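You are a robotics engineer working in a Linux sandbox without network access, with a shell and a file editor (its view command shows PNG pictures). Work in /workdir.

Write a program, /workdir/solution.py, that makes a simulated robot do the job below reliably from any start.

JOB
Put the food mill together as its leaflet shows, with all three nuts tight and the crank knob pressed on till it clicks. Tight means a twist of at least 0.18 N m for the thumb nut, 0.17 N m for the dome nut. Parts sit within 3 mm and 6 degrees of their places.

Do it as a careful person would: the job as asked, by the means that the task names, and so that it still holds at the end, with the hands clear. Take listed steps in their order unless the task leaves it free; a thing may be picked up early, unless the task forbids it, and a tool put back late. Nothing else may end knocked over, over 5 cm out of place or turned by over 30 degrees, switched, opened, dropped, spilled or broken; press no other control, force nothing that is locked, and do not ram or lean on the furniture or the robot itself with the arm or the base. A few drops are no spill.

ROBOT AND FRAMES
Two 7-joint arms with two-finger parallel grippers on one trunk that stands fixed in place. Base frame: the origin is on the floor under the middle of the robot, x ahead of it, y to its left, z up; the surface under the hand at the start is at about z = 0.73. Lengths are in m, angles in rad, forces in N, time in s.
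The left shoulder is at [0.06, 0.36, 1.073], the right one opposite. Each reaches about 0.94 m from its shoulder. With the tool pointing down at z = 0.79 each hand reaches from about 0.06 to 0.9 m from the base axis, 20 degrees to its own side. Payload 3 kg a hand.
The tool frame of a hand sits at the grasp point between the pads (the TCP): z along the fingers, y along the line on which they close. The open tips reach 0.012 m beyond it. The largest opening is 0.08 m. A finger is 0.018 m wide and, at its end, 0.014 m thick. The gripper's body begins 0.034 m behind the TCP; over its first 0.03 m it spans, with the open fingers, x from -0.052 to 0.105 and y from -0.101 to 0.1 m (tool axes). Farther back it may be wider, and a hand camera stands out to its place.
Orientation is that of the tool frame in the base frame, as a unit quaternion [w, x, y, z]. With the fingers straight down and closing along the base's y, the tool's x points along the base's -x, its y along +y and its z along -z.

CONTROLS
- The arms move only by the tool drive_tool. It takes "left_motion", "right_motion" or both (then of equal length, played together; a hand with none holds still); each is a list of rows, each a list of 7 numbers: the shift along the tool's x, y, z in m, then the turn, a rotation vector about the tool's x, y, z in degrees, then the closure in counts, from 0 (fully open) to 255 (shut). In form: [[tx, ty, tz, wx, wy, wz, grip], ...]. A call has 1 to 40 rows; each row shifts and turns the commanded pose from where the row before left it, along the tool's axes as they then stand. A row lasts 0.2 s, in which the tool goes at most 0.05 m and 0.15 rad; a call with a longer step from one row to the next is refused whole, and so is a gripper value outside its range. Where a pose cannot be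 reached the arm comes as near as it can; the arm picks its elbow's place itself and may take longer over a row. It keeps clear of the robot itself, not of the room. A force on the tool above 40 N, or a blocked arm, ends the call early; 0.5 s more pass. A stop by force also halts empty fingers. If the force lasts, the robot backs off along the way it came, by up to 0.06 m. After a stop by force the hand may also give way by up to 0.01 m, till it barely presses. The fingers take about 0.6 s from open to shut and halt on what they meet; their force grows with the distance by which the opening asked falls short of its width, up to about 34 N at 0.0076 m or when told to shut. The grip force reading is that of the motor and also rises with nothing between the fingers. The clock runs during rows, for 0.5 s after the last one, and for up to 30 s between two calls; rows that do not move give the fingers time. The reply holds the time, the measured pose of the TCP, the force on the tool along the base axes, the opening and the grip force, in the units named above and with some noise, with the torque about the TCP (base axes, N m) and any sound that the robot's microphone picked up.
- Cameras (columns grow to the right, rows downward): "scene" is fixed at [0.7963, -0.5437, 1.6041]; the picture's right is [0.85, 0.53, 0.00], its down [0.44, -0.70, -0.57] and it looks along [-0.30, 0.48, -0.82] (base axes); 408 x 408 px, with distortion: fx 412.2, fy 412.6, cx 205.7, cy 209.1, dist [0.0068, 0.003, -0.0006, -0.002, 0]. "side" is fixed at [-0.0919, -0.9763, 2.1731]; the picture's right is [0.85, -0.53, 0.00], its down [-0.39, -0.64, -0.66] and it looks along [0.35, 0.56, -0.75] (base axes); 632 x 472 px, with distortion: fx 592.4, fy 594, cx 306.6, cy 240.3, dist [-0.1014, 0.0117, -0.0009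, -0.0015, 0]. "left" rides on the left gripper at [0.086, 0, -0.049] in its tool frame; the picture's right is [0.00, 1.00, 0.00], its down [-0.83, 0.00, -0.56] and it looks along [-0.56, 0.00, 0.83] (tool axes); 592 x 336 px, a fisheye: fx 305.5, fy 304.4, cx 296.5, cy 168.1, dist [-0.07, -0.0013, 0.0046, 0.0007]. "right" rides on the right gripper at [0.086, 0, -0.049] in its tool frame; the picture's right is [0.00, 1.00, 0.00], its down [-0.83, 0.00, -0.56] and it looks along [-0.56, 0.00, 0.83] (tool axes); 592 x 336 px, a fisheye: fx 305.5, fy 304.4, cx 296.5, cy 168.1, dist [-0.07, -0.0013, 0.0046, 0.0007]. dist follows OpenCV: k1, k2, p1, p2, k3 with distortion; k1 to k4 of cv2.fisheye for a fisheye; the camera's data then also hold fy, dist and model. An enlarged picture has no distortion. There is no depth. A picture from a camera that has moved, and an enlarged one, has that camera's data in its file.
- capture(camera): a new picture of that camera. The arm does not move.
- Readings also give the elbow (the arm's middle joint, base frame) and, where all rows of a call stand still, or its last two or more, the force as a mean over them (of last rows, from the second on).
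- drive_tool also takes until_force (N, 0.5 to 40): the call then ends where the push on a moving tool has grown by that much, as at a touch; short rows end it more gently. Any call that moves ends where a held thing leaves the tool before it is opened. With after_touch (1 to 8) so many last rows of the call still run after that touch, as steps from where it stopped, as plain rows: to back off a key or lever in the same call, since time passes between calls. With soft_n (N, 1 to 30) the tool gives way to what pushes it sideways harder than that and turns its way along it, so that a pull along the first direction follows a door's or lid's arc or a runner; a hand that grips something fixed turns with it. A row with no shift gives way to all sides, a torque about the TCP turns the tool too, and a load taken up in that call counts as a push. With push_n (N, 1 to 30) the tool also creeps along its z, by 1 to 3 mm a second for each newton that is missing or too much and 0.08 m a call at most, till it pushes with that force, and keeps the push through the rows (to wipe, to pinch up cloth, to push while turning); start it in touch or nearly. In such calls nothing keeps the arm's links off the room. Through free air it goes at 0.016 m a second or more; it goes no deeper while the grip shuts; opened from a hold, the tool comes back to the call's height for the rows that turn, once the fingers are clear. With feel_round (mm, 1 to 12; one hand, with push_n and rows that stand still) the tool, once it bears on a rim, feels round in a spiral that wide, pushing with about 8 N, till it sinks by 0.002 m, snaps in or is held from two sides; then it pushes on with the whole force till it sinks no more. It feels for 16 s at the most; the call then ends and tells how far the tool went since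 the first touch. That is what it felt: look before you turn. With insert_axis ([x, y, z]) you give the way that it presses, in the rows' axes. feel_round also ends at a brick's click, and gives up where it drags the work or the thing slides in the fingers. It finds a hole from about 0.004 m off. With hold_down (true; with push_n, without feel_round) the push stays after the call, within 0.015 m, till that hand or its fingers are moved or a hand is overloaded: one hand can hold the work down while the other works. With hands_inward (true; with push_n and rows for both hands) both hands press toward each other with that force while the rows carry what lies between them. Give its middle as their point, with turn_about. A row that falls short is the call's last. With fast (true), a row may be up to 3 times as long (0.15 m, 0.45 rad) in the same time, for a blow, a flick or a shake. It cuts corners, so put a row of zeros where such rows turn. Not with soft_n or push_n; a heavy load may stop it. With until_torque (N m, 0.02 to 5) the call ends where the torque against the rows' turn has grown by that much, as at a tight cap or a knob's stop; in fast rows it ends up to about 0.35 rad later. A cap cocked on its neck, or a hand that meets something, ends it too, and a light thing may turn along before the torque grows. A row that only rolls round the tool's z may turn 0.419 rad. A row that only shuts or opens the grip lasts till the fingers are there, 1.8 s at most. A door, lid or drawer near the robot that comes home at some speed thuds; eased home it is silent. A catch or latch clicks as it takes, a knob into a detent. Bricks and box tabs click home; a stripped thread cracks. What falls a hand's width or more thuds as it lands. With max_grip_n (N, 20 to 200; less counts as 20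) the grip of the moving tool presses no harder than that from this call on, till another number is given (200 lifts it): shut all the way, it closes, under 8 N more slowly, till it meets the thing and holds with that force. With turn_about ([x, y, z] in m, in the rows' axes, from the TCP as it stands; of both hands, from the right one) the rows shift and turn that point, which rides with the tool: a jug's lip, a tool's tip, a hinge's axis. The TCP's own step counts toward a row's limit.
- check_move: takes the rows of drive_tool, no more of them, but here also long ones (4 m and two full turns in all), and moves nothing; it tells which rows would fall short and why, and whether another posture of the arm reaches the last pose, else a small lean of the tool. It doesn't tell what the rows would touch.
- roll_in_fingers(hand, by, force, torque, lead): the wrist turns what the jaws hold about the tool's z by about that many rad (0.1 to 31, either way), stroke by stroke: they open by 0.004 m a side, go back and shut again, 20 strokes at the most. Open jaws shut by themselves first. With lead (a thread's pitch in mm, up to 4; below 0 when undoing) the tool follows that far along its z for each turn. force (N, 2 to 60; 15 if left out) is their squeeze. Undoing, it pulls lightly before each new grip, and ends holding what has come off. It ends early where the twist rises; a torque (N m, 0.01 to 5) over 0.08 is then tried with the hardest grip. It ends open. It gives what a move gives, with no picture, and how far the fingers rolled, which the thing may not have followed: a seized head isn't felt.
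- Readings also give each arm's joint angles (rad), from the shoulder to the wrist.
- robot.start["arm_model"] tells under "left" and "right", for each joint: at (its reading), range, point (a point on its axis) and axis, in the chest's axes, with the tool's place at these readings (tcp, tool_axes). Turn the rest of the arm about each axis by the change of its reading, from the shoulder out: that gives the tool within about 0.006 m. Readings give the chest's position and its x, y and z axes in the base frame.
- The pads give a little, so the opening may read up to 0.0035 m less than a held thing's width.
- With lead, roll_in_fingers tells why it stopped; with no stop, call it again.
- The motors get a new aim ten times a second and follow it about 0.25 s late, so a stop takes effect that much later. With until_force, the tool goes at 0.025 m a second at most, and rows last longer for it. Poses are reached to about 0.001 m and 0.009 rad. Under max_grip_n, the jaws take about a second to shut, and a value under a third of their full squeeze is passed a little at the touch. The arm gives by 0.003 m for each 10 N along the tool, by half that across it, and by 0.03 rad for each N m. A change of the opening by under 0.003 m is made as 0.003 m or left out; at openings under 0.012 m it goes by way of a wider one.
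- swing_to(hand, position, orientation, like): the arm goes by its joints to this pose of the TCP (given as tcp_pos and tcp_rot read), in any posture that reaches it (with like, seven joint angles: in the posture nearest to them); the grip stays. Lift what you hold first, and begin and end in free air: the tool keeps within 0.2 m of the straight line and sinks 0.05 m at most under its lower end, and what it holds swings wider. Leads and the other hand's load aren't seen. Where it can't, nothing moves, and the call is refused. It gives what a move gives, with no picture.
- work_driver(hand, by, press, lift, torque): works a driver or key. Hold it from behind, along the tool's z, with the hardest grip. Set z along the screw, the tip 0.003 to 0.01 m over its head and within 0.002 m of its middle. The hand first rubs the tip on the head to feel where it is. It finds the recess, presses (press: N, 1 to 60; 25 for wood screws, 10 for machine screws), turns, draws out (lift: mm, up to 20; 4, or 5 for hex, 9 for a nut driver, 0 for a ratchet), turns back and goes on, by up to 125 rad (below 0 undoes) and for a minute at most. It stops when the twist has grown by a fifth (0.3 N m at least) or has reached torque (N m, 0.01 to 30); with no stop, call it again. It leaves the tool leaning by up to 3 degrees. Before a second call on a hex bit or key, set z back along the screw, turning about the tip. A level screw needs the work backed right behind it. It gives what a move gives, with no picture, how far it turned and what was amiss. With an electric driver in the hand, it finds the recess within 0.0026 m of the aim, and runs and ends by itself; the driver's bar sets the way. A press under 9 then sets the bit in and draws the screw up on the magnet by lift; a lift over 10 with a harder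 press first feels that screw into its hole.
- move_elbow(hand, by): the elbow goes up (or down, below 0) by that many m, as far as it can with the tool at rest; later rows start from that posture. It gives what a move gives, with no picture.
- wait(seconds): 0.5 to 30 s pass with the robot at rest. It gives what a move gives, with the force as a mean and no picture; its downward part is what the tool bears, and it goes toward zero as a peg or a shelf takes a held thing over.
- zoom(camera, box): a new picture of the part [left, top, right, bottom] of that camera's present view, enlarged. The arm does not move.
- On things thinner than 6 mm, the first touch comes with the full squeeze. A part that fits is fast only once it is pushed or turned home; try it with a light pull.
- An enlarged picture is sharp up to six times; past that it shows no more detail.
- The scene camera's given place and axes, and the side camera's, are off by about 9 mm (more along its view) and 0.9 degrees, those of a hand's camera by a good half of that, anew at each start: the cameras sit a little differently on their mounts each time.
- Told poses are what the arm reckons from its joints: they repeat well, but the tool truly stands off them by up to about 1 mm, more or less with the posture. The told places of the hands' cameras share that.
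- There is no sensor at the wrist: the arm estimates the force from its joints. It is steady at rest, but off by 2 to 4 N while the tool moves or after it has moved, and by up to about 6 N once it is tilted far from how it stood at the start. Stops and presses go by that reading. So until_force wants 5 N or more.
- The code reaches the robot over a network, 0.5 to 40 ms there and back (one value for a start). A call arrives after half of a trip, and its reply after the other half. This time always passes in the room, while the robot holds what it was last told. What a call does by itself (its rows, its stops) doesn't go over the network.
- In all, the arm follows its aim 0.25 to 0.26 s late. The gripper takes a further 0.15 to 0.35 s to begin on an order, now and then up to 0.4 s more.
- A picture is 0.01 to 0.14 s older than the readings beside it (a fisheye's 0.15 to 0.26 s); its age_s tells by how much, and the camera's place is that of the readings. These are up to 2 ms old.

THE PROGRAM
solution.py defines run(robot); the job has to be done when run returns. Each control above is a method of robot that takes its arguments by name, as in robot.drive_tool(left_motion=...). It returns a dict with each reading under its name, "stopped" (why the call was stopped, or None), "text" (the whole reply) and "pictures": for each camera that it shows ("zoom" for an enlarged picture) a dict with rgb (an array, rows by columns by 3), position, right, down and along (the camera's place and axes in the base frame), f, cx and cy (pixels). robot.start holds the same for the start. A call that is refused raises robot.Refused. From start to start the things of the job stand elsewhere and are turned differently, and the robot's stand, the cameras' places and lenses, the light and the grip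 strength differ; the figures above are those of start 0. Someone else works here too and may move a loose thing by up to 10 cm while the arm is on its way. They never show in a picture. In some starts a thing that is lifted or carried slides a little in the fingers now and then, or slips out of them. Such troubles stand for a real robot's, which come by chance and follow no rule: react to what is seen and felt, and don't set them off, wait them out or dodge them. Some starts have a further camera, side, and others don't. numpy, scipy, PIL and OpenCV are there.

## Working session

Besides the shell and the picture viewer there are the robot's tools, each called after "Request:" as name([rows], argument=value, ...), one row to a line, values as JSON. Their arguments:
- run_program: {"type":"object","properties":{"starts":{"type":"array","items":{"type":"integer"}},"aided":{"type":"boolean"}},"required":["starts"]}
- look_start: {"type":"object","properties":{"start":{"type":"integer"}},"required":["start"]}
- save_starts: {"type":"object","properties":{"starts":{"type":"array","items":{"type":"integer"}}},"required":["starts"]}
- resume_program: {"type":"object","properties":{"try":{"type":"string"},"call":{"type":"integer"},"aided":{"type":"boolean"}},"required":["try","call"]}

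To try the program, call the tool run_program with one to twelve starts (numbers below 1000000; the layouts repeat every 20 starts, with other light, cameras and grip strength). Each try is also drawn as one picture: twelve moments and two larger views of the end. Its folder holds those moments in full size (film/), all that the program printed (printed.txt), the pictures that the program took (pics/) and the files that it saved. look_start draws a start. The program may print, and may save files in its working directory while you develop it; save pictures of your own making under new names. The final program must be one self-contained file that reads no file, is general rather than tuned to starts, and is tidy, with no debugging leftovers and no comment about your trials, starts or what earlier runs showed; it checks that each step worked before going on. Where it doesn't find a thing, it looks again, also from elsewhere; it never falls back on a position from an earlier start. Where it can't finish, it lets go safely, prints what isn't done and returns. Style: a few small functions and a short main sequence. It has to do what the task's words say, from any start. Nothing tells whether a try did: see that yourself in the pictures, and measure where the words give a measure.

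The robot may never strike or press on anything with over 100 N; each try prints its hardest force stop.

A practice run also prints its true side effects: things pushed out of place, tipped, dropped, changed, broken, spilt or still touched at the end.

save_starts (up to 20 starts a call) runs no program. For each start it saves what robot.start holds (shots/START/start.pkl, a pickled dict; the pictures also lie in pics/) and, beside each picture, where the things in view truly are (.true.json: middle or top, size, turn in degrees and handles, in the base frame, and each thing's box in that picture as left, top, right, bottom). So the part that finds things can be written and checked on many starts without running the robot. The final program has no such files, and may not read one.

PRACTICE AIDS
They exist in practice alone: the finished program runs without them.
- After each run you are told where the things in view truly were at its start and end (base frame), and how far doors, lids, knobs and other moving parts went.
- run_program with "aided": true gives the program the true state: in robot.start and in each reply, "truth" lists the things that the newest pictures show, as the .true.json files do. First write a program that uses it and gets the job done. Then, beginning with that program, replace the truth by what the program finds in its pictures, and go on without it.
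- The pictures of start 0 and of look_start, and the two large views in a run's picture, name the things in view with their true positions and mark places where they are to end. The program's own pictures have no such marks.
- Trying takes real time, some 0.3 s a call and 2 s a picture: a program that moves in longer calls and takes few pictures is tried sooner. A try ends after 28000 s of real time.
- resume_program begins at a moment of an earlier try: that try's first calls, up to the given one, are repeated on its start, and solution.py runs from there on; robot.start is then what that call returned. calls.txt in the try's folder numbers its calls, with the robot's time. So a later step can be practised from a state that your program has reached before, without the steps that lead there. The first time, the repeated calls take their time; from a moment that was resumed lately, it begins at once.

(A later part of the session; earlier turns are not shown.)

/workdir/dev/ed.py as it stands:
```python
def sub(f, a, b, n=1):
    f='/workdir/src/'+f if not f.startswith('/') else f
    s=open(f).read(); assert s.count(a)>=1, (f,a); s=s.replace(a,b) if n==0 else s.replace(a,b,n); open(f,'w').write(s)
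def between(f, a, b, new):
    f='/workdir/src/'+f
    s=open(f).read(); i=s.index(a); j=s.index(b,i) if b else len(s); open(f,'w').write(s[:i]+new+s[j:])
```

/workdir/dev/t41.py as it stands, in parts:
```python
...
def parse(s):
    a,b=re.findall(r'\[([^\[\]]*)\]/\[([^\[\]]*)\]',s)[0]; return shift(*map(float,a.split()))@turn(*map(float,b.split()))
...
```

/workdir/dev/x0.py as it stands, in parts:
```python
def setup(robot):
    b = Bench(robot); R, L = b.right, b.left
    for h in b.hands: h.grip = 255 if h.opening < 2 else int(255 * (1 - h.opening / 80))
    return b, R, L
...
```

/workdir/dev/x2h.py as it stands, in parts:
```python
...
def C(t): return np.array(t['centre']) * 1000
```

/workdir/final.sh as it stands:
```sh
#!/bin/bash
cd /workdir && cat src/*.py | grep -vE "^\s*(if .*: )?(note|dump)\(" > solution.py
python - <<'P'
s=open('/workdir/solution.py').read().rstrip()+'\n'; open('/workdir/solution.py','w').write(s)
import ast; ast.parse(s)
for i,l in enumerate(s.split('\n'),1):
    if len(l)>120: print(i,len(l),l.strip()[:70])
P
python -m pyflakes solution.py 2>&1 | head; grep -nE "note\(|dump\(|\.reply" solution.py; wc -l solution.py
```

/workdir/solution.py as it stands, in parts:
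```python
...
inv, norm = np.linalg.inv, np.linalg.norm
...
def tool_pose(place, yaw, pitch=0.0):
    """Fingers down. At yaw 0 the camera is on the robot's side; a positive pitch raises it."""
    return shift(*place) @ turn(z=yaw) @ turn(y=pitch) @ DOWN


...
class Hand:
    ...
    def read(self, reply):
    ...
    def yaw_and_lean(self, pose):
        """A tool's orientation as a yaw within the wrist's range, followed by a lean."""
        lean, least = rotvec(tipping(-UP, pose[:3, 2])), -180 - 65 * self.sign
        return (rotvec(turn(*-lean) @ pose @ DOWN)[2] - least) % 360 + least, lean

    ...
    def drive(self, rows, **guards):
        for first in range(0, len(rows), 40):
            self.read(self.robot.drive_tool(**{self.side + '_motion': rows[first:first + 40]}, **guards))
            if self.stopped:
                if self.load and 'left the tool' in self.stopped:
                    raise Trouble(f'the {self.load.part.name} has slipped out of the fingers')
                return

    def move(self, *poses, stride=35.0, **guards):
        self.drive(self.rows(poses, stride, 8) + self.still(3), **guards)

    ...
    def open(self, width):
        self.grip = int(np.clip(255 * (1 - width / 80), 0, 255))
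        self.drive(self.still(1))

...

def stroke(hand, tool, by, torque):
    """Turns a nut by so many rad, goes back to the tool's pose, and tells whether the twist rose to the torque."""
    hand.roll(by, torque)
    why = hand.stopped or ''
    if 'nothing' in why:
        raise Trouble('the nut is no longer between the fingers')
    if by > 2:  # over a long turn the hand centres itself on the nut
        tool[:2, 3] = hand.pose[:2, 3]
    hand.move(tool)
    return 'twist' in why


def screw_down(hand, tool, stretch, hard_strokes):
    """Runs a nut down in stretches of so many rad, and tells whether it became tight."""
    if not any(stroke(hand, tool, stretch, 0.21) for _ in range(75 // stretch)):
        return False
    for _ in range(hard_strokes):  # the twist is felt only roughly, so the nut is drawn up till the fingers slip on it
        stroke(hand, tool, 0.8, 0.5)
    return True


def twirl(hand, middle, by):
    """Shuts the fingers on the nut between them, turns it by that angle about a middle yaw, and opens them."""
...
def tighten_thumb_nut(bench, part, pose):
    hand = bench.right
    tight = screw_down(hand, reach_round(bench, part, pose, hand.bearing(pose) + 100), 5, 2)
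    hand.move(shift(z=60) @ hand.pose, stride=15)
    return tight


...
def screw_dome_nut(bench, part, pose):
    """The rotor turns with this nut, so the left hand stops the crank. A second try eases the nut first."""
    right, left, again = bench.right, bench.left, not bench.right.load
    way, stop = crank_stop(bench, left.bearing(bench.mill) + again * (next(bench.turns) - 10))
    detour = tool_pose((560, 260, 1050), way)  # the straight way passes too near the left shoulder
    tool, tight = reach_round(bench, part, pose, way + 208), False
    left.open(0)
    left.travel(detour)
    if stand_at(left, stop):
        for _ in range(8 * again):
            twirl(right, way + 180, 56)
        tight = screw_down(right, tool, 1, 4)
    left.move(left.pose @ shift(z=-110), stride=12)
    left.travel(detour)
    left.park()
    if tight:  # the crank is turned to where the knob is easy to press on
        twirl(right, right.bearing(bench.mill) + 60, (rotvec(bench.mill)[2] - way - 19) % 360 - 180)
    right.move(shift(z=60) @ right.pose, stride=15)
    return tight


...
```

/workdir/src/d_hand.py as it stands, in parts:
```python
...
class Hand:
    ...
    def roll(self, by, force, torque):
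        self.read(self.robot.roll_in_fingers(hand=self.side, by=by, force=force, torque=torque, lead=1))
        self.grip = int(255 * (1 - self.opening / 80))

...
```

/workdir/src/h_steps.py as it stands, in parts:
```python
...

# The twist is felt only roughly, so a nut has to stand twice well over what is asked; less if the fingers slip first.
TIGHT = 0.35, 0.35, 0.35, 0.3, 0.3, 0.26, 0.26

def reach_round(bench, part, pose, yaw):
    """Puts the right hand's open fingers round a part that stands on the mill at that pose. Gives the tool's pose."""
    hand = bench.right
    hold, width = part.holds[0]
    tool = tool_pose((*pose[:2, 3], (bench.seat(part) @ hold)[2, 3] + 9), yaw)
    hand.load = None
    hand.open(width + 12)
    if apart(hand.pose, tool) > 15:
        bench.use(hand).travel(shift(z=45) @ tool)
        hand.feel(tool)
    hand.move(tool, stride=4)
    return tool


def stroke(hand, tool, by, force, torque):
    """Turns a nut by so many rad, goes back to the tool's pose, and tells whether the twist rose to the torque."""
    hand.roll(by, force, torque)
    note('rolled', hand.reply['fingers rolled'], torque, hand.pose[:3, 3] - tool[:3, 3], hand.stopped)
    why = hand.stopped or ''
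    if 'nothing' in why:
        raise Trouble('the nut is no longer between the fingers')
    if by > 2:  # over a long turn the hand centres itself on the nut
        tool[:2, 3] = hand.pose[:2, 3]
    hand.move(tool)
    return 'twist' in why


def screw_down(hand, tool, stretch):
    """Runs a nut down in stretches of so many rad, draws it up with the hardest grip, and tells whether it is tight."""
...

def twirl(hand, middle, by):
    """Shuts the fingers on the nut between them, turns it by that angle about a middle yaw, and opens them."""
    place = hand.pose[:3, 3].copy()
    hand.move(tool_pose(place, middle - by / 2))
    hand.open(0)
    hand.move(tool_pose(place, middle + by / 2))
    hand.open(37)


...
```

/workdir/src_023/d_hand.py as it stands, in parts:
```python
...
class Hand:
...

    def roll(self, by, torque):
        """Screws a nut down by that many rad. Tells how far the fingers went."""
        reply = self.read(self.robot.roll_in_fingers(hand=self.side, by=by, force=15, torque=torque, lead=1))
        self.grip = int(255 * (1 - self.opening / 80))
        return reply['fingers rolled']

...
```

```bash
cd /workdir && ls src && cat dev/ed.py && cat dev/hooks.py && echo ------- && cat dev/x0.py && echo ------- && cat dev/x2h.py && echo ------- && cat dev/x7.py && echo ------ && cat dev/x9.py; grep -n "TIGHT\|def stroke\|def screw_down\|def roll\|screw_down(" src/*.py; ls -d tries/* 2>/dev/null | tail -12; ls
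```

```text
a_geometry.py
b_parts.py
c_vision.py
d_hand.py
e_survey.py
f_bench.py
g_handling.py
h_steps.py
def sub(f, a, b, n=1):
    f='/workdir/src/'+f if not f.startswith('/') else f
    s=open(f).read(); assert s.count(a)>=1, (f,a); s=s.replace(a,b) if n==0 else s.replace(a,b,n); open(f,'w').write(s)
def between(f, a, b, new):
    f='/workdir/src/'+f
    s=open(f).read(); i=s.index(a); j=s.index(b,i) if b else len(s); open(f,'w').write(s[:i]+new+s[j:])
import pickle, time
np.set_printoptions(precision=2, suppress=True, linewidth=200)
LOG, COUNT, T0, NOW = open('log.txt', 'w'), [0], time.time(), [0]
def fmt(a):
    if isinstance(a, np.ndarray) and a.shape == (4, 4): return f'{a[:3, 3]}/{rotvec(a).round(1)}'
    if isinstance(a, (float, np.floating)): return f'{a:.2f}'
    if isinstance(a, tuple): return '(' + ' '.join(map(fmt, a)) + ')'
    return str(a)
def note(*args):
    args = list(args); tag = ''
    for i, a in enumerate(args):
        if isinstance(a, list) and a and isinstance(a[0], View):
            pose, shape = args[i - 2], args[i + 1]; COUNT[0] += 1; tag = f' #{COUNT[0]}'; ims = []
            for v in a:
                im = v.rgb.copy()
                for u in v.pixels(v.edges(shape, pose)[0]): cv2.circle(im, tuple((u * 16).astype(int)), 18, (0, 255, 0), -1, cv2.LINE_AA, 4)
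                ims.append(im)
            cv2.imwrite(f'n{COUNT[0]:03d}.jpg', np.hstack(ims)[..., ::-1])
            pickle.dump(dict(args=[x for x in args if isinstance(x, (str, np.ndarray, float))], views=[vd(v) for v in a]), open(f'n{COUNT[0]:03d}.pkl', 'wb'))
            del args[i:i + 2]; break
    LOG.write(f'[{NOW[0]:.0f}] ' + ' '.join(map(fmt, args)) + tag + '\n'); LOG.flush()
def vd(v): return dict(pic=dict(rgb=v.rgb, f=v.focal, cx=v.middle[0], cy=v.middle[1]), camera=v.camera, screens=[s.astype('f4') for s in v.screens])
def say(hand, what):
    r = hand.reply; note(what, 't', r['time_s'], hand.pose[:3, 3], 'F', r[hand.side + '_force'], 'T', r[hand.side + '_ft_torque'], 'op', hand.opening, r['stopped'], '|', r['text'].split('time_s')[0][:600].replace('\n', ' '), {k: v for k, v in r.items() if not (k.startswith(('left', 'right', 'chest')) or k in ('text', 'pictures', 'truth', 'stopped', 'time_s'))})
def truths(reply):
    T = {}
    for t in reply['truth']:
        if 'centre' in t: T[t['name'] + '2' * (t['name'] in T)] = t
    return T
def dump(name, views):
    COUNT[0] += 1; pickle.dump(dict(views=[vd(v) for v in views]), open(f'{name}{COUNT[0]:03d}.pkl', 'wb')); note('dump', name, COUNT[0])
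_read = Hand.read
def _logged_read(self, reply):
    NOW[0] = reply['time_s']; self.reply = reply
    if reply.get('heard'): note('HEARD', reply['heard'])
    return _read(self, reply)
Hand.read = _logged_read
PARTS = [hopper] + [p for p, _ in STEPS]
_plan = plan
def plan(bench, part, pose):
    COUNT[0] += 1; t = time.process_time()
    pickle.dump(dict(things=bench.things.astype('f4'), boards=bench.boards.astype('f4'), top=bench.bare_top.astype('f4'), bare=bench.bare_boards.astype('f4'), mill=bench.mill, fitted={PARTS.index(p): v for p, v in bench.fitted.items()}, part=PARTS.index(part), pose=pose), open(f'plan{COUNT[0]:03d}.pkl', 'wb'))
    try: return _plan(bench, part, pose)
    finally: note('planned', COUNT[0], time.process_time() - t)
-------
def setup(robot):
    b = Bench(robot); R, L = b.right, b.left
    for h in b.hands: h.grip = 255 if h.opening < 2 else int(255 * (1 - h.opening / 80))
    return b, R, L
def state(robot, R, L, what):
    r = robot.capture(camera='scene'); T = truths(r); y = lambda n: T[n]['yaw'] if n in T else np.nan
    c = lambda n: (np.round(np.array(T[n]['centre']) * 1000).astype(int).tolist(), T[n]['tilt']) if n in T else None
    print(what, 'crank-rotor', (y('crank arm') - y('paddle rotor') + 45) % 90 - 45, 'nut-rotor', (y('dome nut') - y('paddle rotor')) % 360, 'crank', y('crank arm'), c('crank arm'), 'nut', c('dome nut'), 'Tz', R.reply['right_ft_torque'][2], 'FL', R.reply['left_force'], 'yaw %.1f' % R.yaw_and_lean(R.pose)[0], (R.stopped or '')[:40])
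def restore(b, path):
    D = pickle.load(open(path, 'rb'))
    b.things, b.boards, b.bare_top, b.bare_boards = (D[k].astype(float) for k in ('things', 'boards', 'top', 'bare'))
    b.mill, b.fitted = D['mill'], {PARTS[k]: v for k, v in D['fitted'].items()}; b.emptied, b.sighted, b.views = [], {}, []
def nr(robot):
    T = truths(robot.capture(camera='scene')); y = lambda n: T[n]['yaw'] if n in T else np.nan
    return (y('dome nut') - y('paddle rotor')) % 360, (y('crank arm') - y('paddle rotor') + 45) % 90 - 45, y('crank arm')
-------
def parts(robot):
    T = {}
    for cam in ('scene', 'right'):
        for t in robot.capture(camera=cam)['truth']:
            if 'centre' not in t: continue
            n = t['name']
            if n == 'thumb nut': n += ' %+d' % round(t['centre'][1] * 10)
            T[n] = t
    return T
NAMES = ('mill hopper', 'sieve disc', 'paddle rotor', 'cross bar', 'bearing bush', 'crank arm', 'dome nut', 'crank knob')
def show(robot, what):
    T = parts(robot)
    print(what, ' | '.join(f"{n} {np.round(np.array(t['centre']) * 1000).astype(int).tolist()} y{t['yaw']:.0f} t{t['tilt']}" for n, t in T.items() if n in NAMES or n.startswith('thumb')))
    return T
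def C(t): return np.array(t['centre']) * 1000
-------
def run(robot):
    b, R, L = setup(robot)
    L.posture = [0.361, -0.166, 0.087, 2.131, 0.016, 1.175, 0.442]
    tool = R.pose.copy()
    def rel():
        T = truths(robot.capture(camera='right')); y = lambda n: T[n]['yaw'] if n in T else np.nan
        return (y('dome nut') - y('paddle rotor')) % 360, (y('crank arm') - y('paddle rotor') + 45) % 90 - 45
    print('start', rel())
    for k in range(2): print(stroke(R, tool, 1, 60, 0.35), R.reply['time_s'], rel())
    L.move(L.pose @ shift(z=-110), stride=12); L.travel(tool_pose((560, 260, 1050), -50)); L.park()
    R.open(0); out = []
    for k in range(24):
        R.drive([[0, 0, 0, 0, 0, 4.37, 255]]); out.append(rel())
    print('dither', np.nanmean(out, 0), [o[1] for o in out])
    R.drive([[0, 0, 0, 0, 0, -4, 255]] * 20); R.open(37); R.move(shift(z=90) @ R.pose)
    T = parts(robot)
    for p in [C(T[n]) for n in T if n.startswith('thumb')]:
        def st():
            for t in robot.capture(camera='right')['truth']:
                if t['name'] == 'mill hopper': h = t
                if t['name'] == 'thumb nut' and norm(C(t) - p) < 40: n = t['yaw']
            return (n - h['yaw']) % 360, h['yaw'], C(h)
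        tool = tool_pose((*p[:2], 877), R.bearing(shift(*p)) + 100)
        R.travel(shift(z=45) @ tool); R.feel(tool); R.move(tool); print('thumb', st())
        for k in range(4): print(' ', stroke(R, tool, 1, 60, 0.35), st(), R.reply.get('heard'))
        R.move(shift(z=70) @ R.pose)
------
def sweep(hand, tool, squeeze):
    if squeeze:
        hand.grip = 255; hand.drive(hand.still(3), max_grip_n=squeeze)
    v = []
    for _ in range(12):
        hand.drive([[0, 0, 0, 0, 0, 4.5, hand.grip]]); v.append(hand.reply['right_ft_torque'][2])
    g = hand.reply['right_grip_force']
    hand.open(37); hand.move(tool)
    return np.array(v), g
def run(robot):
    b, R, L = setup(robot)
    L.posture = [0.361, -0.166, 0.087, 2.131, 0.016, 1.175, 0.442]
    tool = R.pose.copy()
    def rel():
        T = truths(robot.capture(camera='right')); y = lambda n: T[n]['yaw'] if n in T else np.nan
        return (y('dome nut') - y('paddle rotor')) % 360, (y('crank arm') - y('paddle rotor') + 45) % 90 - 45, *C(T['dome nut'])[:2]
    def dither():
        start = tool @ turn(z=55); R.move(start); R.grip = 255; R.drive(R.still(3), max_grip_n=20); out = []
        for k in range(36):
            R.drive([[0, 0, 0, 0, 0, -1.39, 255]]); out.append(rel()[:2])
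        R.move(start @ turn(z=-4)); R.open(37); R.move(tool)
        return np.nanmean(out, 0)
    print('start', rel(), dither())
    idle = sweep(R, tool, 0)[0]; print('idle', idle.mean(), sweep(R, tool, 0)[0].mean())
    for F in (20, 25, 200):
        for k in range(3):
            v, g = sweep(R, tool, F); print(F, g, f'mean {v.mean() - idle.mean():.2f} max {v.max() - idle.mean():.2f}', rel())
        print('  dither', dither())
    L.move(L.pose @ shift(z=-110), stride=12); L.travel(tool_pose((560, 260, 1050), -50)); L.park()
    R.move(shift(z=90) @ R.pose)
    T = parts(robot)
    p = min((C(T[n]) for n in T if n.startswith('thumb')), key=lambda p: p[1])
    def st():
        for t in robot.capture(camera='right')['truth']:
            if t['name'] == 'mill hopper': h = t
            if t['name'] == 'thumb nut' and norm(C(t) - p) < 40: n = t['yaw']
        return (n - h['yaw']) % 360, h['yaw']
    tool = tool_pose((*p[:2], 877), 110)
    R.travel(shift(z=45) @ tool); R.feel(tool)
    for k, F in enumerate((20, 20, 25, 25, 200, 200)):
        R.move(tool_pose((*p[:2], 877), 60)); R.grip = 255; R.drive(R.still(3), max_grip_n=200)
        for _ in range(12):
            if st()[0] > 116: break
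            R.drive([[0, 0, 0, 0, 0, -4, 255]] * 2)
        R.open(37)
        tool = tool_pose((*p[:2], 877), 120 - 13 * k); R.move(tool); out = [st()]
        idle = sweep(R, tool, 0)[0].mean()
        for j in range(3):
            v, g = sweep(R, tool, F); out += [f'{v.mean() - idle:.2f}', st()]
        print(F, *out)
src/d_hand.py:109:    def roll(self, by, force, torque):
src/h_steps.py:4:TIGHT = 0.35, 0.35, 0.35, 0.3, 0.3, 0.26, 0.26
src/h_steps.py:21:def stroke(hand, tool, by, force, torque):
src/h_steps.py:34:def screw_down(hand, tool, stretch):
src/h_steps.py:39:    for torque in TIGHT:
src/h_steps.py:57:    tight = screw_down(hand, reach_round(bench, part, pose, hand.bearing(pose) + 100), 5)
src/h_steps.py:93:        tight = screw_down(right, tool, 1)
a.png
build.sh
dev
final.sh
pics
runs
shots
solution.py
src
src_023
start0
v
```

```bash
cd /workdir && python - <<'P'
import sys; sys.path.insert(0,'dev')
from ed import *
sub('d_hand.py','def roll(self, by, force, torque):','def roll(self, by, torque):')
sub('d_hand.py','by=by, force=force, torque=torque','by=by, force=15, torque=torque')
between('h_steps.py','# The twist is felt only roughly, so a nut','def reach_round','')
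sub('h_steps.py','def stroke(hand, tool, by, force, torque):','def stroke(hand, tool, by, torque):')
sub('h_steps.py','hand.roll(by, force, torque)','hand.roll(by, torque)')
between('h_steps.py','def screw_down','def twirl','''def screw_down(hand, tool, stretch, hard_strokes):
    """Runs a nut down in stretches of so many rad, and tells whether it became tight."""
    if not any(stroke(hand, tool, stretch, 0.21) for _ in range(75 // stretch)):
        return False
    for _ in range(hard_strokes):  # the twist is felt only roughly, so the nut is drawn up till the fingers slip on it
        stroke(hand, tool, 0.8, 0.5)
    return True


''')
sub('h_steps.py','+ 100), 5)','+ 100), 5, 2)')
sub('h_steps.py','screw_down(right, tool, 1)','screw_down(right, tool, 1, 4)')
P
./final.sh; diff solution.py dev/final_055.py && echo same; ls runs | tail -30; ls runs/055_start107; ls runs/055_start107/* | head -40
```

```text
python3.13: No module named pyflakes
1472 solution.py
same
053_start116
053_start117
053_start119
053_start92
053_start94
053_start95
054_start100
054_start101
054_start102
054_start103
054_start104
054_start125
054_start137
054_start98
055_start106
055_start107
055_start108
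055_start110
055_start111
055_start112
055_start113
055_start114
056_start107
057_start107
058_start107
059_start107
060_start107
061_start107
062_start107
063_start107
calls.txt
film
film.png
pics
printed.txt
solution.py
runs/055_start107/calls.txt
runs/055_start107/film.png
runs/055_start107/printed.txt
runs/055_start107/solution.py

runs/055_start107/film:
00_0s.png
01_42s.png
02_96s.png
03_172s.png
04_277s.png
05_390s.png
06_582s.png
07_772s.png
08_1077s.png
09_1489s.png
10_1653s.png
11_1922s.png

runs/055_start107/pics:
000_left.json
000_left.png
000_right.json
000_right.png
000_scene.json
000_scene.png
000_side.json
000_side.png
001_zoom.json
001_zoom.png
002_zoom.json
002_zoom.png
003_zoom.json
003_zoom.png
004_zoom.json
004_zoom.png
011_zoom.json
011_zoom.png
013_zoom.json
013_zoom.png
```

```bash
cd /workdir && grep -n "roll_in" runs/055_start107/calls.txt | cut -c1-220 | awk 'NR%1==0' | head -90; cat runs/055_start107/printed.txt; for r in 056 057 058 059 060 061 062 063; do echo == $r; cut -c1-260 runs/${r}_start107/printed.txt | head -30; done
```

```text
205:205 534.7 s roll_in_fingers
207:207 558.2 s roll_in_fingers
209:209 582.0 s roll_in_fingers
211:211 605.9 s roll_in_fingers
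213:213 629.7 s roll_in_fingers
215:215 653.5 s roll_in_fingers
217:217 677.3 s roll_in_fingers
219:219 697.6 s roll_in_fingers
221:221 708.5 s roll_in_fingers
223:223 718.0 s roll_in_fingers
259:259 822.6 s roll_in_fingers
261:261 846.5 s roll_in_fingers
263:263 870.3 s roll_in_fingers
265:265 894.1 s roll_in_fingers
267:267 917.9 s roll_in_fingers
269:269 941.7 s roll_in_fingers
271:271 965.6 s roll_in_fingers
273:273 999.3 s roll_in_fingers
275:275 1010.8 s roll_in_fingers
277:277 1020.3 s roll_in_fingers
372:372 1265.8 s roll_in_fingers
374:374 1275.4 s roll_in_fingers
376:376 1285.0 s roll_in_fingers
378:378 1294.6 s roll_in_fingers
380:380 1304.8 s roll_in_fingers
382:382 1314.1 s roll_in_fingers
384:384 1324.0 s roll_in_fingers
386:386 1333.6 s roll_in_fingers
388:388 1343.2 s roll_in_fingers
390:390 1352.8 s roll_in_fingers
392:392 1362.4 s roll_in_fingers
394:394 1372.3 s roll_in_fingers
396:396 1382.2 s roll_in_fingers
398:398 1391.8 s roll_in_fingers
400:400 1401.8 s roll_in_fingers
402:402 1411.4 s roll_in_fingers
404:404 1421.6 s roll_in_fingers
406:406 1430.9 s roll_in_fingers
408:408 1440.5 s roll_in_fingers
410:410 1449.8 s roll_in_fingers
412:412 1459.6 s roll_in_fingers
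414:414 1469.2 s roll_in_fingers
416:416 1478.8 s roll_in_fingers
418:418 1488.9 s roll_in_fingers
420:420 1498.5 s roll_in_fingers
422:422 1507.8 s roll_in_fingers
424:424 1517.5 s roll_in_fingers
426:426 1527.7 s roll_in_fingers
428:428 1537.3 s roll_in_fingers
430:430 1547.4 s roll_in_fingers
432:432 1557.0 s roll_in_fingers
434:434 1567.1 s roll_in_fingers
436:436 1576.7 s roll_in_fingers
438:438 1586.3 s roll_in_fingers
440:440 1595.9 s roll_in_fingers
442:442 1605.5 s roll_in_fingers
444:444 1614.8 s roll_in_fingers
446:446 1624.1 s roll_in_fingers
448:448 1633.7 s roll_in_fingers
450:450 1643.0 s roll_in_fingers
452:452 1652.8 s roll_in_fingers
454:454 1662.5 s roll_in_fingers
456:456 1671.8 s roll_in_fingers
458:458 1691.6 s roll_in_fingers
460:460 1711.2 s roll_in_fingers
462:462 1720.3 s roll_in_fingers
464:464 1729.8 s roll_in_fingers
466:466 1738.7 s roll_in_fingers
468:468 1748.2 s roll_in_fingers
The food mill is assembled.
== 056
end mill hopper [467, -178, 799] y-90 t0 | sieve disc [501, -177, 787] y74 t0 | paddle rotor [503, -177, 835] y-95 t3 | cross bar [503, -178, 856] y-90 t0 | bearing bush [504, -177, 861] y-54 t3 | crank arm [539, -177, 882] y0 t3 | thumb nut -1 [503, -78, 866]
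above mill hopper [467, -178, 799] y-90 t0 | sieve disc [501, -177, 787] y74 t0 | paddle rotor [503, -177, 835] y-95 t3 | cross bar [503, -178, 856] y-90 t0 | bearing bush [504, -177, 861] y-54 t3 | crank arm [539, -177, 882] y0 t3 | thumb nut -1 [503, -78, 86
thumb nut -1 0deg T-0.02 nut-hopper 132 | 2deg T0.05 nut-hopper 133 | 4deg T-0.09 nut-hopper 133 | 6deg T-0.02 nut-hopper 133 | 8deg T0.10 nut-hopper 133 | 10deg T0.06 nut-hopper 132 | 12deg T0.09 nut-hopper 130 | 14deg T0.21 nut-hopper 128 | 16deg T0.15 nut-h
thumb nut -3 0deg T-0.01 nut-hopper 110 | 2deg T-0.05 nut-hopper 110 | 4deg T-0.05 nut-hopper 110 | 6deg T-0.07 nut-hopper 110 | 8deg T0.01 nut-hopper 111 | 10deg T0.09 nut-hopper 110 | 12deg T0.08 nut-hopper 108 | 14deg T0.01 nut-hopper 107 | 16deg T0.00 nut-
after thumbs mill hopper [466, -178, 799] y-90 t0 | sieve disc [501, -177, 787] y74 t0 | paddle rotor [503, -177, 835] y-95 t3 | cross bar [503, -177, 856] y-90 t0 | bearing bush [504, -177, 861] y-54 t3 | crank arm [539, -177, 882] y1 t3 | thumb nut -1 [503, 
gripped mill hopper [466, -178, 799] y-90 t0 | sieve disc [501, -177, 787] y74 t0 | paddle rotor [503, -177, 835] y-95 t3 | cross bar [503, -177, 856] y-90 t0 | bearing bush [504, -177, 861] y-55 t3 | crank arm [539, -176, 882] y1 t3 | thumb nut -1 [503, -78, 
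centred mill hopper [466, -178, 799] y-90 t0 | sieve disc [501, -178, 787] y73 t0 | paddle rotor [501, -178, 836] y-96 t2 | cross bar [503, -177, 856] y-90 t0 | bearing bush [502, -178, 860] y-54 t0 | crank arm [536, -177, 883] y0 t2 | thumb nut -1 [503, -78, 
open mill hopper [466, -178, 799] y-90 t0 | sieve disc [501, -178, 787] y73 t0 | paddle rotor [503, -178, 835] y-96 t3 | cross bar [503, -177, 856] y-90 t0 | bearing bush [504, -178, 861] y-55 t3 | crank arm [539, -178, 882] y0 t3 | thumb nut -1 [503, -78, 866
later mill hopper [466, -178, 799] y-90 t0 | sieve disc [501, -178, 787] y73 t0 | paddle rotor [503, -178, 835] y-96 t3 | cross bar [503, -177, 856] y-90 t0 | bearing bush [504, -178, 861] y-55 t3 | crank arm [539, -178, 882] y0 t3 | thumb nut -1 [503, -78, 86
== 057
above mill hopper [467, -178, 799] y-90 t0 | sieve disc [501, -177, 787] y74 t0 | paddle rotor [503, -177, 835] y-95 t3 | cross bar [503, -178, 856] y-90 t0 | bearing bush [504, -177, 861] y-54 t3 | crank arm [539, -177, 882] y0 t3 | thumb nut -1 [503, -78, 86
zero 0.039 0.049284886121406433
0 first 0.07 T 0.034 sd 0.044 nut 19.0 hopper -90.0 rel 109.0 [-1.  0.  0.] None None
1 first 0.03 T -0.034 sd 0.043 nut 19.0 hopper -90.0 rel 109.0 [-1.  0.  0.] None None
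2 first 0.14 T 0.008 sd 0.048 nut 19.0 hopper -90.0 rel 109.0 [-1.  0.  0.] None None
3 first 0.08 T 0.011 sd 0.066 nut 19.0 hopper -89.0 rel 108.0 [-1.  0.  0.] None None
4 first 0.05 T -0.011 sd 0.043 nut 20.0 hopper -88.0 rel 108.0 [-1.  0.  0.] None None
5 first 0.12 T -0.026 sd 0.021 nut 20.0 hopper -87.0 rel 107.0 [-1.  0.  0.] None None
6 first 0.05 T 0.004 sd 0.064 nut 20.0 hopper -85.0 rel 105.0 [-1.  0.  0.] None None
7 first 0.06 T -0.002 sd 0.039 nut 20.0 hopper -85.0 rel 105.0 [-1.  0.  0.] None None
8 first 0.03 T 0.013 sd 0.034 nut 20.0 hopper -84.0 rel 104.0 [-1.  1.  0.] None None
9 first 0.03 T 0.019 sd 0.037 nut 20.0 hopper -83.0 rel 103.0 [-1.  1.  0.] None None
10 first 0.21 T 0.116 sd 0.029 nut 20.0 hopper -81.0 rel 101.0 [-1.  1.  0.] None None
11 first 0.21 T 0.166 sd 0.034 nut 20.0 hopper -80.0 rel 100.0 [-1.  1.  0.] None None
12 first 0.26 T 0.189 sd 0.047 nut 21.0 hopper -79.0 rel 100.0 [-1.  1.  0.] None None
13 first 0.28 T 0.179 sd 0.037 nut 21.0 hopper -79.0 rel 100.0 [-1.  1.  0.] None None
14 first 0.17 T 0.159 sd 0.043 nut 21.0 hopper -77.0 rel 98.0 [-1.  1.  0.] None None
15 first 0.12 T 0.144 sd 0.062 nut 21.0 hopper -76.0 rel 97.0 [-1.  1.  0.] None None
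16 first 0.27 T 0.136 sd 0.061 nut 21.0 hopper -75.0 rel 96.0 [-1.  1.  0.] None None
17 first 0.07 T 0.091 sd 0.066 nut 21.0 hopper -74.0 rel 95.0 [-1.  1.  0.] None None
18 first 0.26 T 0.114 sd 0.049 nut 21.0 hopper -73.0 rel 94.0 [-1.  1.  0.] None None
19 first 0.22 T 0.113 sd 0.044 nut 21.0 hopper -73.0 rel 94.0 [-1.  1.  0.] None None
20 first 0.26 T 0.176 sd 0.075 nut 21.0 hopper -72.0 rel 93.0 [-1.  1.  0.] None None
21 first 0.22 T 0.109 sd 0.059 nut 21.0 hopper -70.0 rel 91.0 [-1.  1.  0.] None None
22 first 0.23 T 0.148 sd 0.057 nut 21.0 hopper -69.0 rel 90.0 [-1.  1.  0.] None None
23 first 0.20 T 0.173 sd 0.043 nut 21.0 hopper -68.0 rel 89.0 [-1.  1.  0.] None None
24 first 0.29 T 0.173 sd 0.047 nut 21.0 hopper -67.0 rel 88.0 [-1.  1.  0.] None None
25 first 0.22 T 0.191 sd 0.054 nut 21.0 hopper -66.0 rel 87.0 [-1.  1.  0.] None None
== 058
ref {-1: array([ 0.07,  0.04,  0.08,  0.07,  0.06,  0.03, -0.04, -0.02, -0.02, -0.02]), 1: array([ 0.07,  0.12,  0.09, -0.04, -0.01,  0.02, -0.03, -0.02, -0.02, -0.04])}
start (109.0, -90.0, array([ 502., -278.,  866.]))
cw  104/-90:+0.28 102/-90:+0.32 101/-90:+0.29 102/-91:+0.23 101/-90:+0.22 101/-90:+0.07 100/-90:+0.34 96/-91:+0.51 95/-91:+0.43 95/-91:+0.43
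ccw 95/-91:-0.30 95/-91:-0.25 96/-91:-0.32 100/-91:-0.27 105/-91:-0.26 112/-91:-0.25 118/-91:-0.10 124/-91:-0.05 130/-91:+0.10 136/-91:+0.04
ccw 142/-91:-0.05 148/-91:-0.04 154/-91:-0.01 160/-91:+0.06 166/-91:+0.05 172/-91:-0.04 178/-91:-0.02 184/-91:+0.07 190/-91:+0.10 196/-91:+0.20
ccw 203/-91:-0.09 208/-91:-0.13 214/-91:-0.08 220/-91:+0.04 226/-91:-0.07 232/-91:-0.06 238/-91:-0.04 244/-91:-0.07 250/-91:-0.07 256/-91:-0.02
ccw 262/-91:-0.10 269/-91:-0.13 275/-91:-0.10 281/-91:+0.09 287/-91:-0.04 293/-91:-0.01 299/-91:+0.01 305/-91:-0.06 312/-91:-0.14 318/-91:-0.07
cw  311/-91:-0.05 305/-91:+0.09 300/-91:+0.08 294/-91:-0.05 288/-91:-0.06 282/-91:-0.10 276/-91:-0.02 270/-91:+0.05 264/-91:-0.06 258/-91:+0.03
cw  251/-91:-0.17 245/-91:-0.07 239/-91:-0.03 233/-91:+0.05 227/-91:+0.02 221/-91:-0.04 215/-91:-0.07 209/-91:-0.06 204/-91:-0.02 197/-91:+0.07
cw  191/-92:-0.07 186/-92:-0.04 179/-92:-0.04 174/-92:-0.18 168/-92:-0.09 161/-92:-0.10 156/-92:+0.01 150/-92:-0.03 144/-92:+0.00 138/-92:+0.00
cw  132/-92:-0.04 127/-92:-0.01 121/-92:-0.02 116/-92:+0.08 111/-92:+0.18 106/-92:+0.33 101/-92:+0.43 97/-92:+0.47 95/-92:+0.43 95/-92:+0.27
cw  95/-92:+0.02 94/-92:+0.30 93/-92:+0.54 92/-92:+0.37 92/-92:+0.27 91/-92:+0.10 91/-92:+0.01 91/-92:+0.17 90/-92:+0.48 89/-92:+0.39
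== 059
[ 504.3 -179.2  893.1] 127.73977783825251 [ 456.1 -121.3  879.4]
ref {-1: array([-0.05, -0.06, -0.04, -0.03, -0.11, -0.07, -0.03, -0.02,  0.04,  0.07]), 1: array([-0.12,  0.01,  0.05, -0.05, -0.04, -0.  , -0.03, -0.03, -0.01, -0.03])}
start (175.0, 6.0)
cw  174/6:+0.05 171/6:+0.27 167/6:+0.34 163/6:+0.47 161/6:+0.55 161/6:+0.45 162/7:+0.20 161/6:+0.03 162/7:+0.05 159/6:+0.30
ccw 160/6:+0.03 161/6:-0.32 165/6:-0.42 169/6:-0.39 173/6:-0.32 173/6:-0.20 173/6:-0.04 173/6:-0.04 173/6:-0.08 173/6:-0.32
ccw 173/6:-0.09 173/6:-0.05 173/6:-0.14 173/6:-0.21 173/6:-0.31 173/6:-0.26 173/6:-0.21 173/5:-0.28 173/6:+0.02 173/6:+0.05
cw  173/5:+0.09 171/5:+0.19 168/5:+0.35 167/6:+0.33 167/6:+0.09 166/6:+0.04 167/6:-0.12 167/6:-0.06 167/6:-0.17 167/6:-0.12
cw  167/6:+0.03 167/6:-0.01 167/6:-0.03 167/6:+0.06 167/6:+0.06 167/6:+0.09 167/6:+0.06 167/6:+0.08 167/6:-0.03 167/6:-0.11
cw  167/6:-0.06 167/6:-0.09 168/6:+0.06 167/6:+0.16 167/6:+0.32 167/6:+0.18 167/6:+0.02 167/5:+0.12 167/6:+0.04 168/6:-0.17
== 060
start (175.0, 6.0, array([-3.3,  1.2, -6.1]), -90.0)
0 0.297 2 the twist at the wrist rose to the torque asked for None (164.0, 6.0, array([-3.3,  1.2, -6.1]), -90.0) [-0.6 -1.6 -0.2]
1 0.209 2 the twist at the wrist rose to the torque asked for None (163.0, 6.0, array([-3.3,  1.2, -6.1]), -90.0) [-1.2 -1.4 -0.1]
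2 0.209 2 the twist at the wrist rose to the torque asked for None (163.0, 6.0, array([-3.3,  0.2, -6.1]), -90.0) [-0.6 -1.5 -0.6]
3 0.209 2 the twist at the wrist rose to the torque asked for None (163.0, 6.0, array([-2.3,  0.2, -6.1]), -90.0) [-0.4 -1.8 -0.6]
 -0.2]
left_opening: 0.0
left_grip_force: 25.5
left_joint angles: [2.306, 1.517, -1.333, 2.238, 2.613, 0.833, -1.297]
left_elbow: [-0.093, 0.071, 1.0711]
right_tcp_pos: [0.5039, -0.181, 0.8925]
right_tcp_rot: [-0.001, 0.919, -0.393, -0.002]
right_force: [0.1, 0.0, -1.2]
right_mean force: [0.06, -0.19, -1.27]
right_ft_torque: [-0.25, 0.31, -0.03]
right_opening: 0.0378
right_grip_force: 0.1
right_joint angles: [-1.515, -0.316, 1.937, 2.447, 0.508, 0.644, -2.314]
right_elbow: [0.13, -0.2301, 1.364]
chest position: [0.0001, -0.0001, 1.0729]
chest axes: [[1.0, 0.0, 0.0], [0.0, 1.0, 0.0], [0.0, 0.0, 1.0]]
fingers rolled: 0.209
strokes: 2
stopped: the twist at the wrist rose to the torque asked for
== 061
start (175.0, 6.0)
True 1765.1 (167.0, 6.0)
False 1783.2 (157.0, 6.0)
dither [156.83   5.83] [5.0, 6.0, 5.0, 5.0, 6.0, 6.0, 6.0, 6.0, 6.0, 6.0, 6.0, 5.0, 6.0, 6.0, 6.0, 6.0, 6.0, 6.0, 6.0, 6.0, 6.0, 6.0, 6.0, 6.0]
thumb (132.0, -90.0, array([ 467., -178.,  799.]))
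  True (123.0, -91.0, array([ 467., -178.,  799.])) None
  True (119.0, -90.0, array([ 467., -178.,  799.])) None
  True (116.0, -90.0, array([ 466., -178.,  799.])) None
  True (115.0, -90.0, array([ 466., -178.,  799.])) None
thumb (109.0, -90.0, array([ 466., -178.,  799.]))
  True (114.0, -90.0, array([ 466., -178.,  799.])) None
  True (107.0, -91.0, array([ 466., -178.,  799.])) None
  True (104.0, -90.0, array([ 466., -178.,  799.])) None
  True (105.0, -91.0, array([ 465., -179.,  799.])) None
== 062
start (175.0, 6.0, array([ 501., -178.,  887.]))
('stopped in row 9 (right hand): the torque grew by the amount asked; the commanded pose is now the measured one', 23.2, 15, 0.05) (168.0, 6.0, array([ 501., -178.,  887.]))
('stopped in row 6 (right hand): the torque grew by the amount asked; the commanded pose is now the measured one', 23.2, 9, 0.05) (168.0, 6.0, array([ 501., -178.,  887.]))
('stopped in row 12 (right hand): the torque grew by the amount asked; the commanded pose is now the measured one', 23.2, 19, 0.0) (167.0, 6.0, array([ 501., -178.,  887.]))
dither [167.1   5.9]
0 (109.0, -90.0) | stopped in r (24.299999999999997, 1, -0.18) (107.0, -90.0) | stopped in r (24.299999999999997, 1, 0.03) (105.0, -90.0)
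1 (116.0, -90.0) | stopped in r (24.2, 14, -0.25) (117.0, -90.0) | stopped in r (24.2, 16, -0.17) (115.0, -90.0)
2 (115.0, -90.0) | stopped in r (24.2, 11, -0.11) (113.0, -90.0) | stopped in r (24.2, 11, -0.24) (113.0, -90.0)
3 (119.0, -90.0) | stopped in r (24.2, 3, 0.06) (115.0, -90.0) | stopped in r (24.2, 20, -0.05) (100.0, -91.0)
4 (119.0, -91.0) | stopped in r (24.6, 6, -0.08) (113.0, -90.0) | stopped in r (24.2, 5, -0.14) (107.0, -91.0)
5 (119.0, -91.0) | stopped in r (25.0, 9, -0.19) (113.0, -91.0) | stopped in r (24.6, 1, -0.06) (111.0, -91.0)
6 (117.0, -91.0) | stopped in r (25.0, 3, -0.01) (117.0, -90.0) | stopped in r (24.2, 15, -0.2) (117.0, -91.0)
7 (117.0, -91.0) | stopped in r (24.2, 9, -0.19) (117.0, -91.0) | stopped in r (24.2, 8, -0.1) (117.0, -91.0)
8 (117.0, -91.0) | stopped in r (24.2, 11, -0.13) (109.0, -91.0) | stopped in r (24.0, 12, -0.17) (108.0, -91.0)
== 063
start (175.0, 6.0, np.float64(501.0), np.float64(-178.0)) [174.42   5.69]
idle -0.004166666666666668 -0.04833333333333334
20 21.9 mean 0.13 max 0.39 (170.0, 5.0, np.float64(501.0), np.float64(-178.0))
20 21.0 mean 0.10 max 0.31 (168.0, 6.0, np.float64(501.0), np.float64(-178.0))
20 20.2 mean 0.17 max 0.23 (165.0, 5.0, np.float64(501.0), np.float64(-178.0))
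  dither [165.78   5.86]
25 20.7 mean 0.12 max 0.37 (164.0, 6.0, np.float64(501.0), np.float64(-178.0))
25 22.7 mean 0.10 max 0.31 (163.0, 5.0, np.float64(501.0), np.float64(-178.0))
25 22.9 mean 0.15 max 0.44 (163.0, 6.0, np.float64(502.0), np.float64(-178.0))
  dither [163.06   5.89]
200 36.2 mean 0.20 max 0.37 (163.0, 6.0, np.float64(502.0), np.float64(-179.0))
200 35.8 mean 0.17 max 0.45 (163.0, 6.0, np.float64(502.0), np.float64(-178.0))
200 36.1 mean 0.26 max 0.47 (163.0, 6.0, np.float64(502.0), np.float64(-178.0))
  dither [162.86   5.83]
20 (117.0, -90.0) 0.11 (107.0, -90.0) 0.13 (106.0, -90.0) 0.18 (105.0, -90.0)
20 (121.0, -90.0) 0.15 (106.0, -90.0) 0.05 (107.0, -91.0) 0.22 (106.0, -91.0)
25 (121.0, -90.0) 0.14 (107.0, -91.0) 0.07 (105.0, -91.0) 0.05 (105.0, -92.0)
25 (120.0, -91.0) 0.07 (114.0, -96.0) 0.06 (114.0, -94.0) 0.12 (114.0, -94.0)
Traceback (most recent call last):
  File "solution.py", line 1621, in run
    tool = tool_pose((*p[:2], 877), 120 - 13 * k); R.move(tool); out = [st()]
                                                                        ~~^^
  File "solution.py", line 1612, in st
    return (n - h['yaw']) % 360, h['yaw']
            ^
UnboundLocalError: cannot access local variable 'n' where it is not associated with a value
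```

```bash
cd /workdir && sed -n 200,228p runs/055_start107/calls.txt; grep "^thumb nut" runs/056_start107/printed.txt | cut -c1-900; tail -32 runs/058_start107/solution.py; tail -20 runs/060_start107/solution.py
```

```text
200 506.9 s drive_tool
201 508.2 s drive_tool
202 510.0 s drive_tool
203 511.1 s drive_tool
204 514.6 s drive_tool
205 534.7 s roll_in_fingers
206 538.6 s drive_tool
207 558.2 s roll_in_fingers
208 562.1 s drive_tool
209 582.0 s roll_in_fingers
210 586.0 s drive_tool
211 605.9 s roll_in_fingers
212 609.8 s drive_tool
213 629.7 s roll_in_fingers
214 633.6 s drive_tool
215 653.5 s roll_in_fingers
216 657.4 s drive_tool
217 677.3 s roll_in_fingers
218 681.2 s drive_tool
219 697.6 s roll_in_fingers
220 701.3 s drive_tool
221 708.5 s roll_in_fingers
222 710.8 s drive_tool
223 718.0 s roll_in_fingers
224 720.3 s drive_tool
225 722.4 s drive_tool
226 722.6 s check_move
227 727.2 s drive_tool
228 727.2 s zoom
thumb nut -1 0deg T-0.02 nut-hopper 132 | 2deg T0.05 nut-hopper 133 | 4deg T-0.09 nut-hopper 133 | 6deg T-0.02 nut-hopper 133 | 8deg T0.10 nut-hopper 133 | 10deg T0.06 nut-hopper 132 | 12deg T0.09 nut-hopper 130 | 14deg T0.21 nut-hopper 128 | 16deg T0.15 nut-hopper 127
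thumb nut -3 0deg T-0.01 nut-hopper 110 | 2deg T-0.05 nut-hopper 110 | 4deg T-0.05 nut-hopper 110 | 6deg T-0.07 nut-hopper 110 | 8deg T0.01 nut-hopper 111 | 10deg T0.09 nut-hopper 110 | 12deg T0.08 nut-hopper 108 | 14deg T0.01 nut-hopper 107 | 16deg T0.00 nut-hopper 105
def C(t): return np.array(t['centre']) * 1000
def run(robot):
    b, R, L = setup(robot)
    R.open(37); R.travel(tool_pose((503, -177, 990), 60))
    T = parts(robot)
    r, l = sorted((C(T[n]) for n in T if n.startswith('thumb')), key=lambda p: p[1])
    place = np.array([*r[:2], 877.0])
    R.travel(shift(z=45) @ tool_pose(place, 120)); R.feel(tool_pose(place, 120))
    def rel():
        Q = {}
        for t in robot.capture(camera='right')['truth']:
            if t['name'] == 'mill hopper': h = t['yaw']
            if t['name'] == 'thumb nut' and norm(C(t) - place) < 40: n = t['yaw']; c = C(t)
        return (n - h) % 360, h, c
    def sweep(sign, shut):
        R.open(37); place[:2] = rel()[2][:2]
        R.move(tool_pose(place, 90 - sign * 30))
        if shut: R.open(0)
        out = []
        for k in range(10):
            v = []
            for j in range(4):
                R.drive([[0, 0, 0, 0, 0, -sign * 1.5, R.grip]]); v.append(R.reply['right_ft_torque'][2])
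                if R.reply.get('heard'): print('HEARD', R.reply['heard'])
            out.append((np.mean(v), *(rel()[:2] if shut else (0, 0))))
        return np.array(out)
    ref = {s: np.mean([sweep(s, False)[:, 0] for _ in range(2)], 0) for s in (-1, 1)}
    print('ref', ref); print('start', rel())
    for sign in (-1, 1, 1, 1, 1, -1, -1, -1, -1, -1):
        o = sweep(sign, True)
        print('cw ' if sign < 0 else 'ccw', ' '.join(f'{a:.0f}/{h:.0f}:{t - t0:+.2f}' for (t, a, h), t0 in zip(o, ref[sign])))
    R.open(37)
            if n == 'thumb nut': n += ' %+d' % round(t['centre'][1] * 10)
            T[n] = t
    return T
NAMES = ('mill hopper', 'sieve disc', 'paddle rotor', 'cross bar', 'bearing bush', 'crank arm', 'dome nut', 'crank knob')
def show(robot, what):
    T = parts(robot)
    print(what, ' | '.join(f"{n} {np.round(np.array(t['centre']) * 1000).astype(int).tolist()} y{t['yaw']:.0f} t{t['tilt']}" for n, t in T.items() if n in NAMES or n.startswith('thumb')))
    return T
def C(t): return np.array(t['centre']) * 1000
def run(robot):
    b, R, L = setup(robot)
    tool = R.pose.copy()
    def rel():
        T = truths(robot.capture(camera='right')); y = lambda n: T[n]['yaw'] if n in T else np.nan
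        return (y('dome nut') - y('paddle rotor')) % 360, (y('crank arm') - y('paddle rotor') + 45) % 90 - 45, C(T['dome nut']) - tool[:3, 3], y('mill hopper')
    print('start', rel())
    for k in range(4):
        r = R.read(robot.roll_in_fingers(hand='right', by=1.1, force=60, torque=0.35, lead=1)); R.grip = int(255 * (1 - R.opening / 80))
        print(k, r['fingers rolled'], r['strokes'], R.stopped, r.get('heard'), rel(), R.pose[:3, 3] - tool[:3, 3]); R.move(tool)
    print(r['text'][-700:])
```

```bash
cd /workdir && cat > dev/x10.py <<'P'
def run(robot):
    b, R, L = setup(robot)
    tool = R.pose.copy(); place = tool[:3, 3].copy(); yaw = R.yaw_and_lean(tool)[0]
    def rel():
        n = np.nan
        for t in robot.capture(camera='right')['truth']:
            if t['name'] == 'mill hopper': h = t['yaw']; c = C(t)
            if t['name'] == 'thumb nut' and norm(C(t) - place) < 40: n = t['yaw']; p = C(t)
        return (n - h) % 360, h, p
    def sweep(sign, shut, n=10):
        R.open(37); R.move(tool_pose(place, yaw - 30 - sign * 30))
        if shut: R.open(0)
        out = []
        for k in range(n):
            v = []
            for j in range(4):
                R.drive([[0, 0, 0, 0, 0, -sign * 1.0, R.grip]]); v.append(R.reply['right_ft_torque'][2])
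                if R.reply.get('heard'): print('HEARD', R.reply['heard'])
            out.append((np.mean(v), *(rel()[:2] if shut else (0, 0))))
        R.open(37)
        return np.array(out)
    def hard(force, torque=2, by=0.8):
        r = R.read(robot.roll_in_fingers(hand='right', by=by, force=force, torque=torque, lead=1)); R.grip = int(255 * (1 - R.opening / 80))
        s = R.stopped; R.move(tool); a, h, p = rel()
        return f"{a:.0f}/{h:.0f}{'*' if s else ''}{r.get('heard') or ''}"
    print('start', rel(), place, yaw)
    ref = {s: np.mean([sweep(s, False)[:, 0] for _ in range(2)], 0) for s in (-1, 1)}
    for sign in (1, 1, -1, -1, -1, 1, 1):
        o = sweep(sign, True)
        print('cw ' if sign < 0 else 'ccw', ' '.join(f'{a:.0f}/{h:.0f}:{t - t0:+.2f}' for (t, a, h), t0 in zip(o, ref[sign])))
    for F in (15, 15, 19, 22, 22, 26, 30, 60):
        R.move(tool)
        for _ in range(4):
            if 150 < rel()[0] < 300: break
            R.move(tool_pose(place, yaw - 40)); R.open(0); R.move(tool_pose(place, yaw)); R.open(37)
        R.move(tool); a0 = rel()[0]; n = 0
        while not stroke(R, tool, 1, 0.21) and n < 5: n += 1
        print(F, 'from', a0, 'stop', rel()[0], n, [hard(F, 0.5 if F == 15 else 2) for _ in range(4)], tool[:2, 3] - rel()[2][:2])
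P
cat src/*.py dev/hooks.py dev/x0.py dev/x2h.py dev/x10.py > solution.py; python -c "import ast;ast.parse(open('solution.py').read())"
```

```text
(no output)
```

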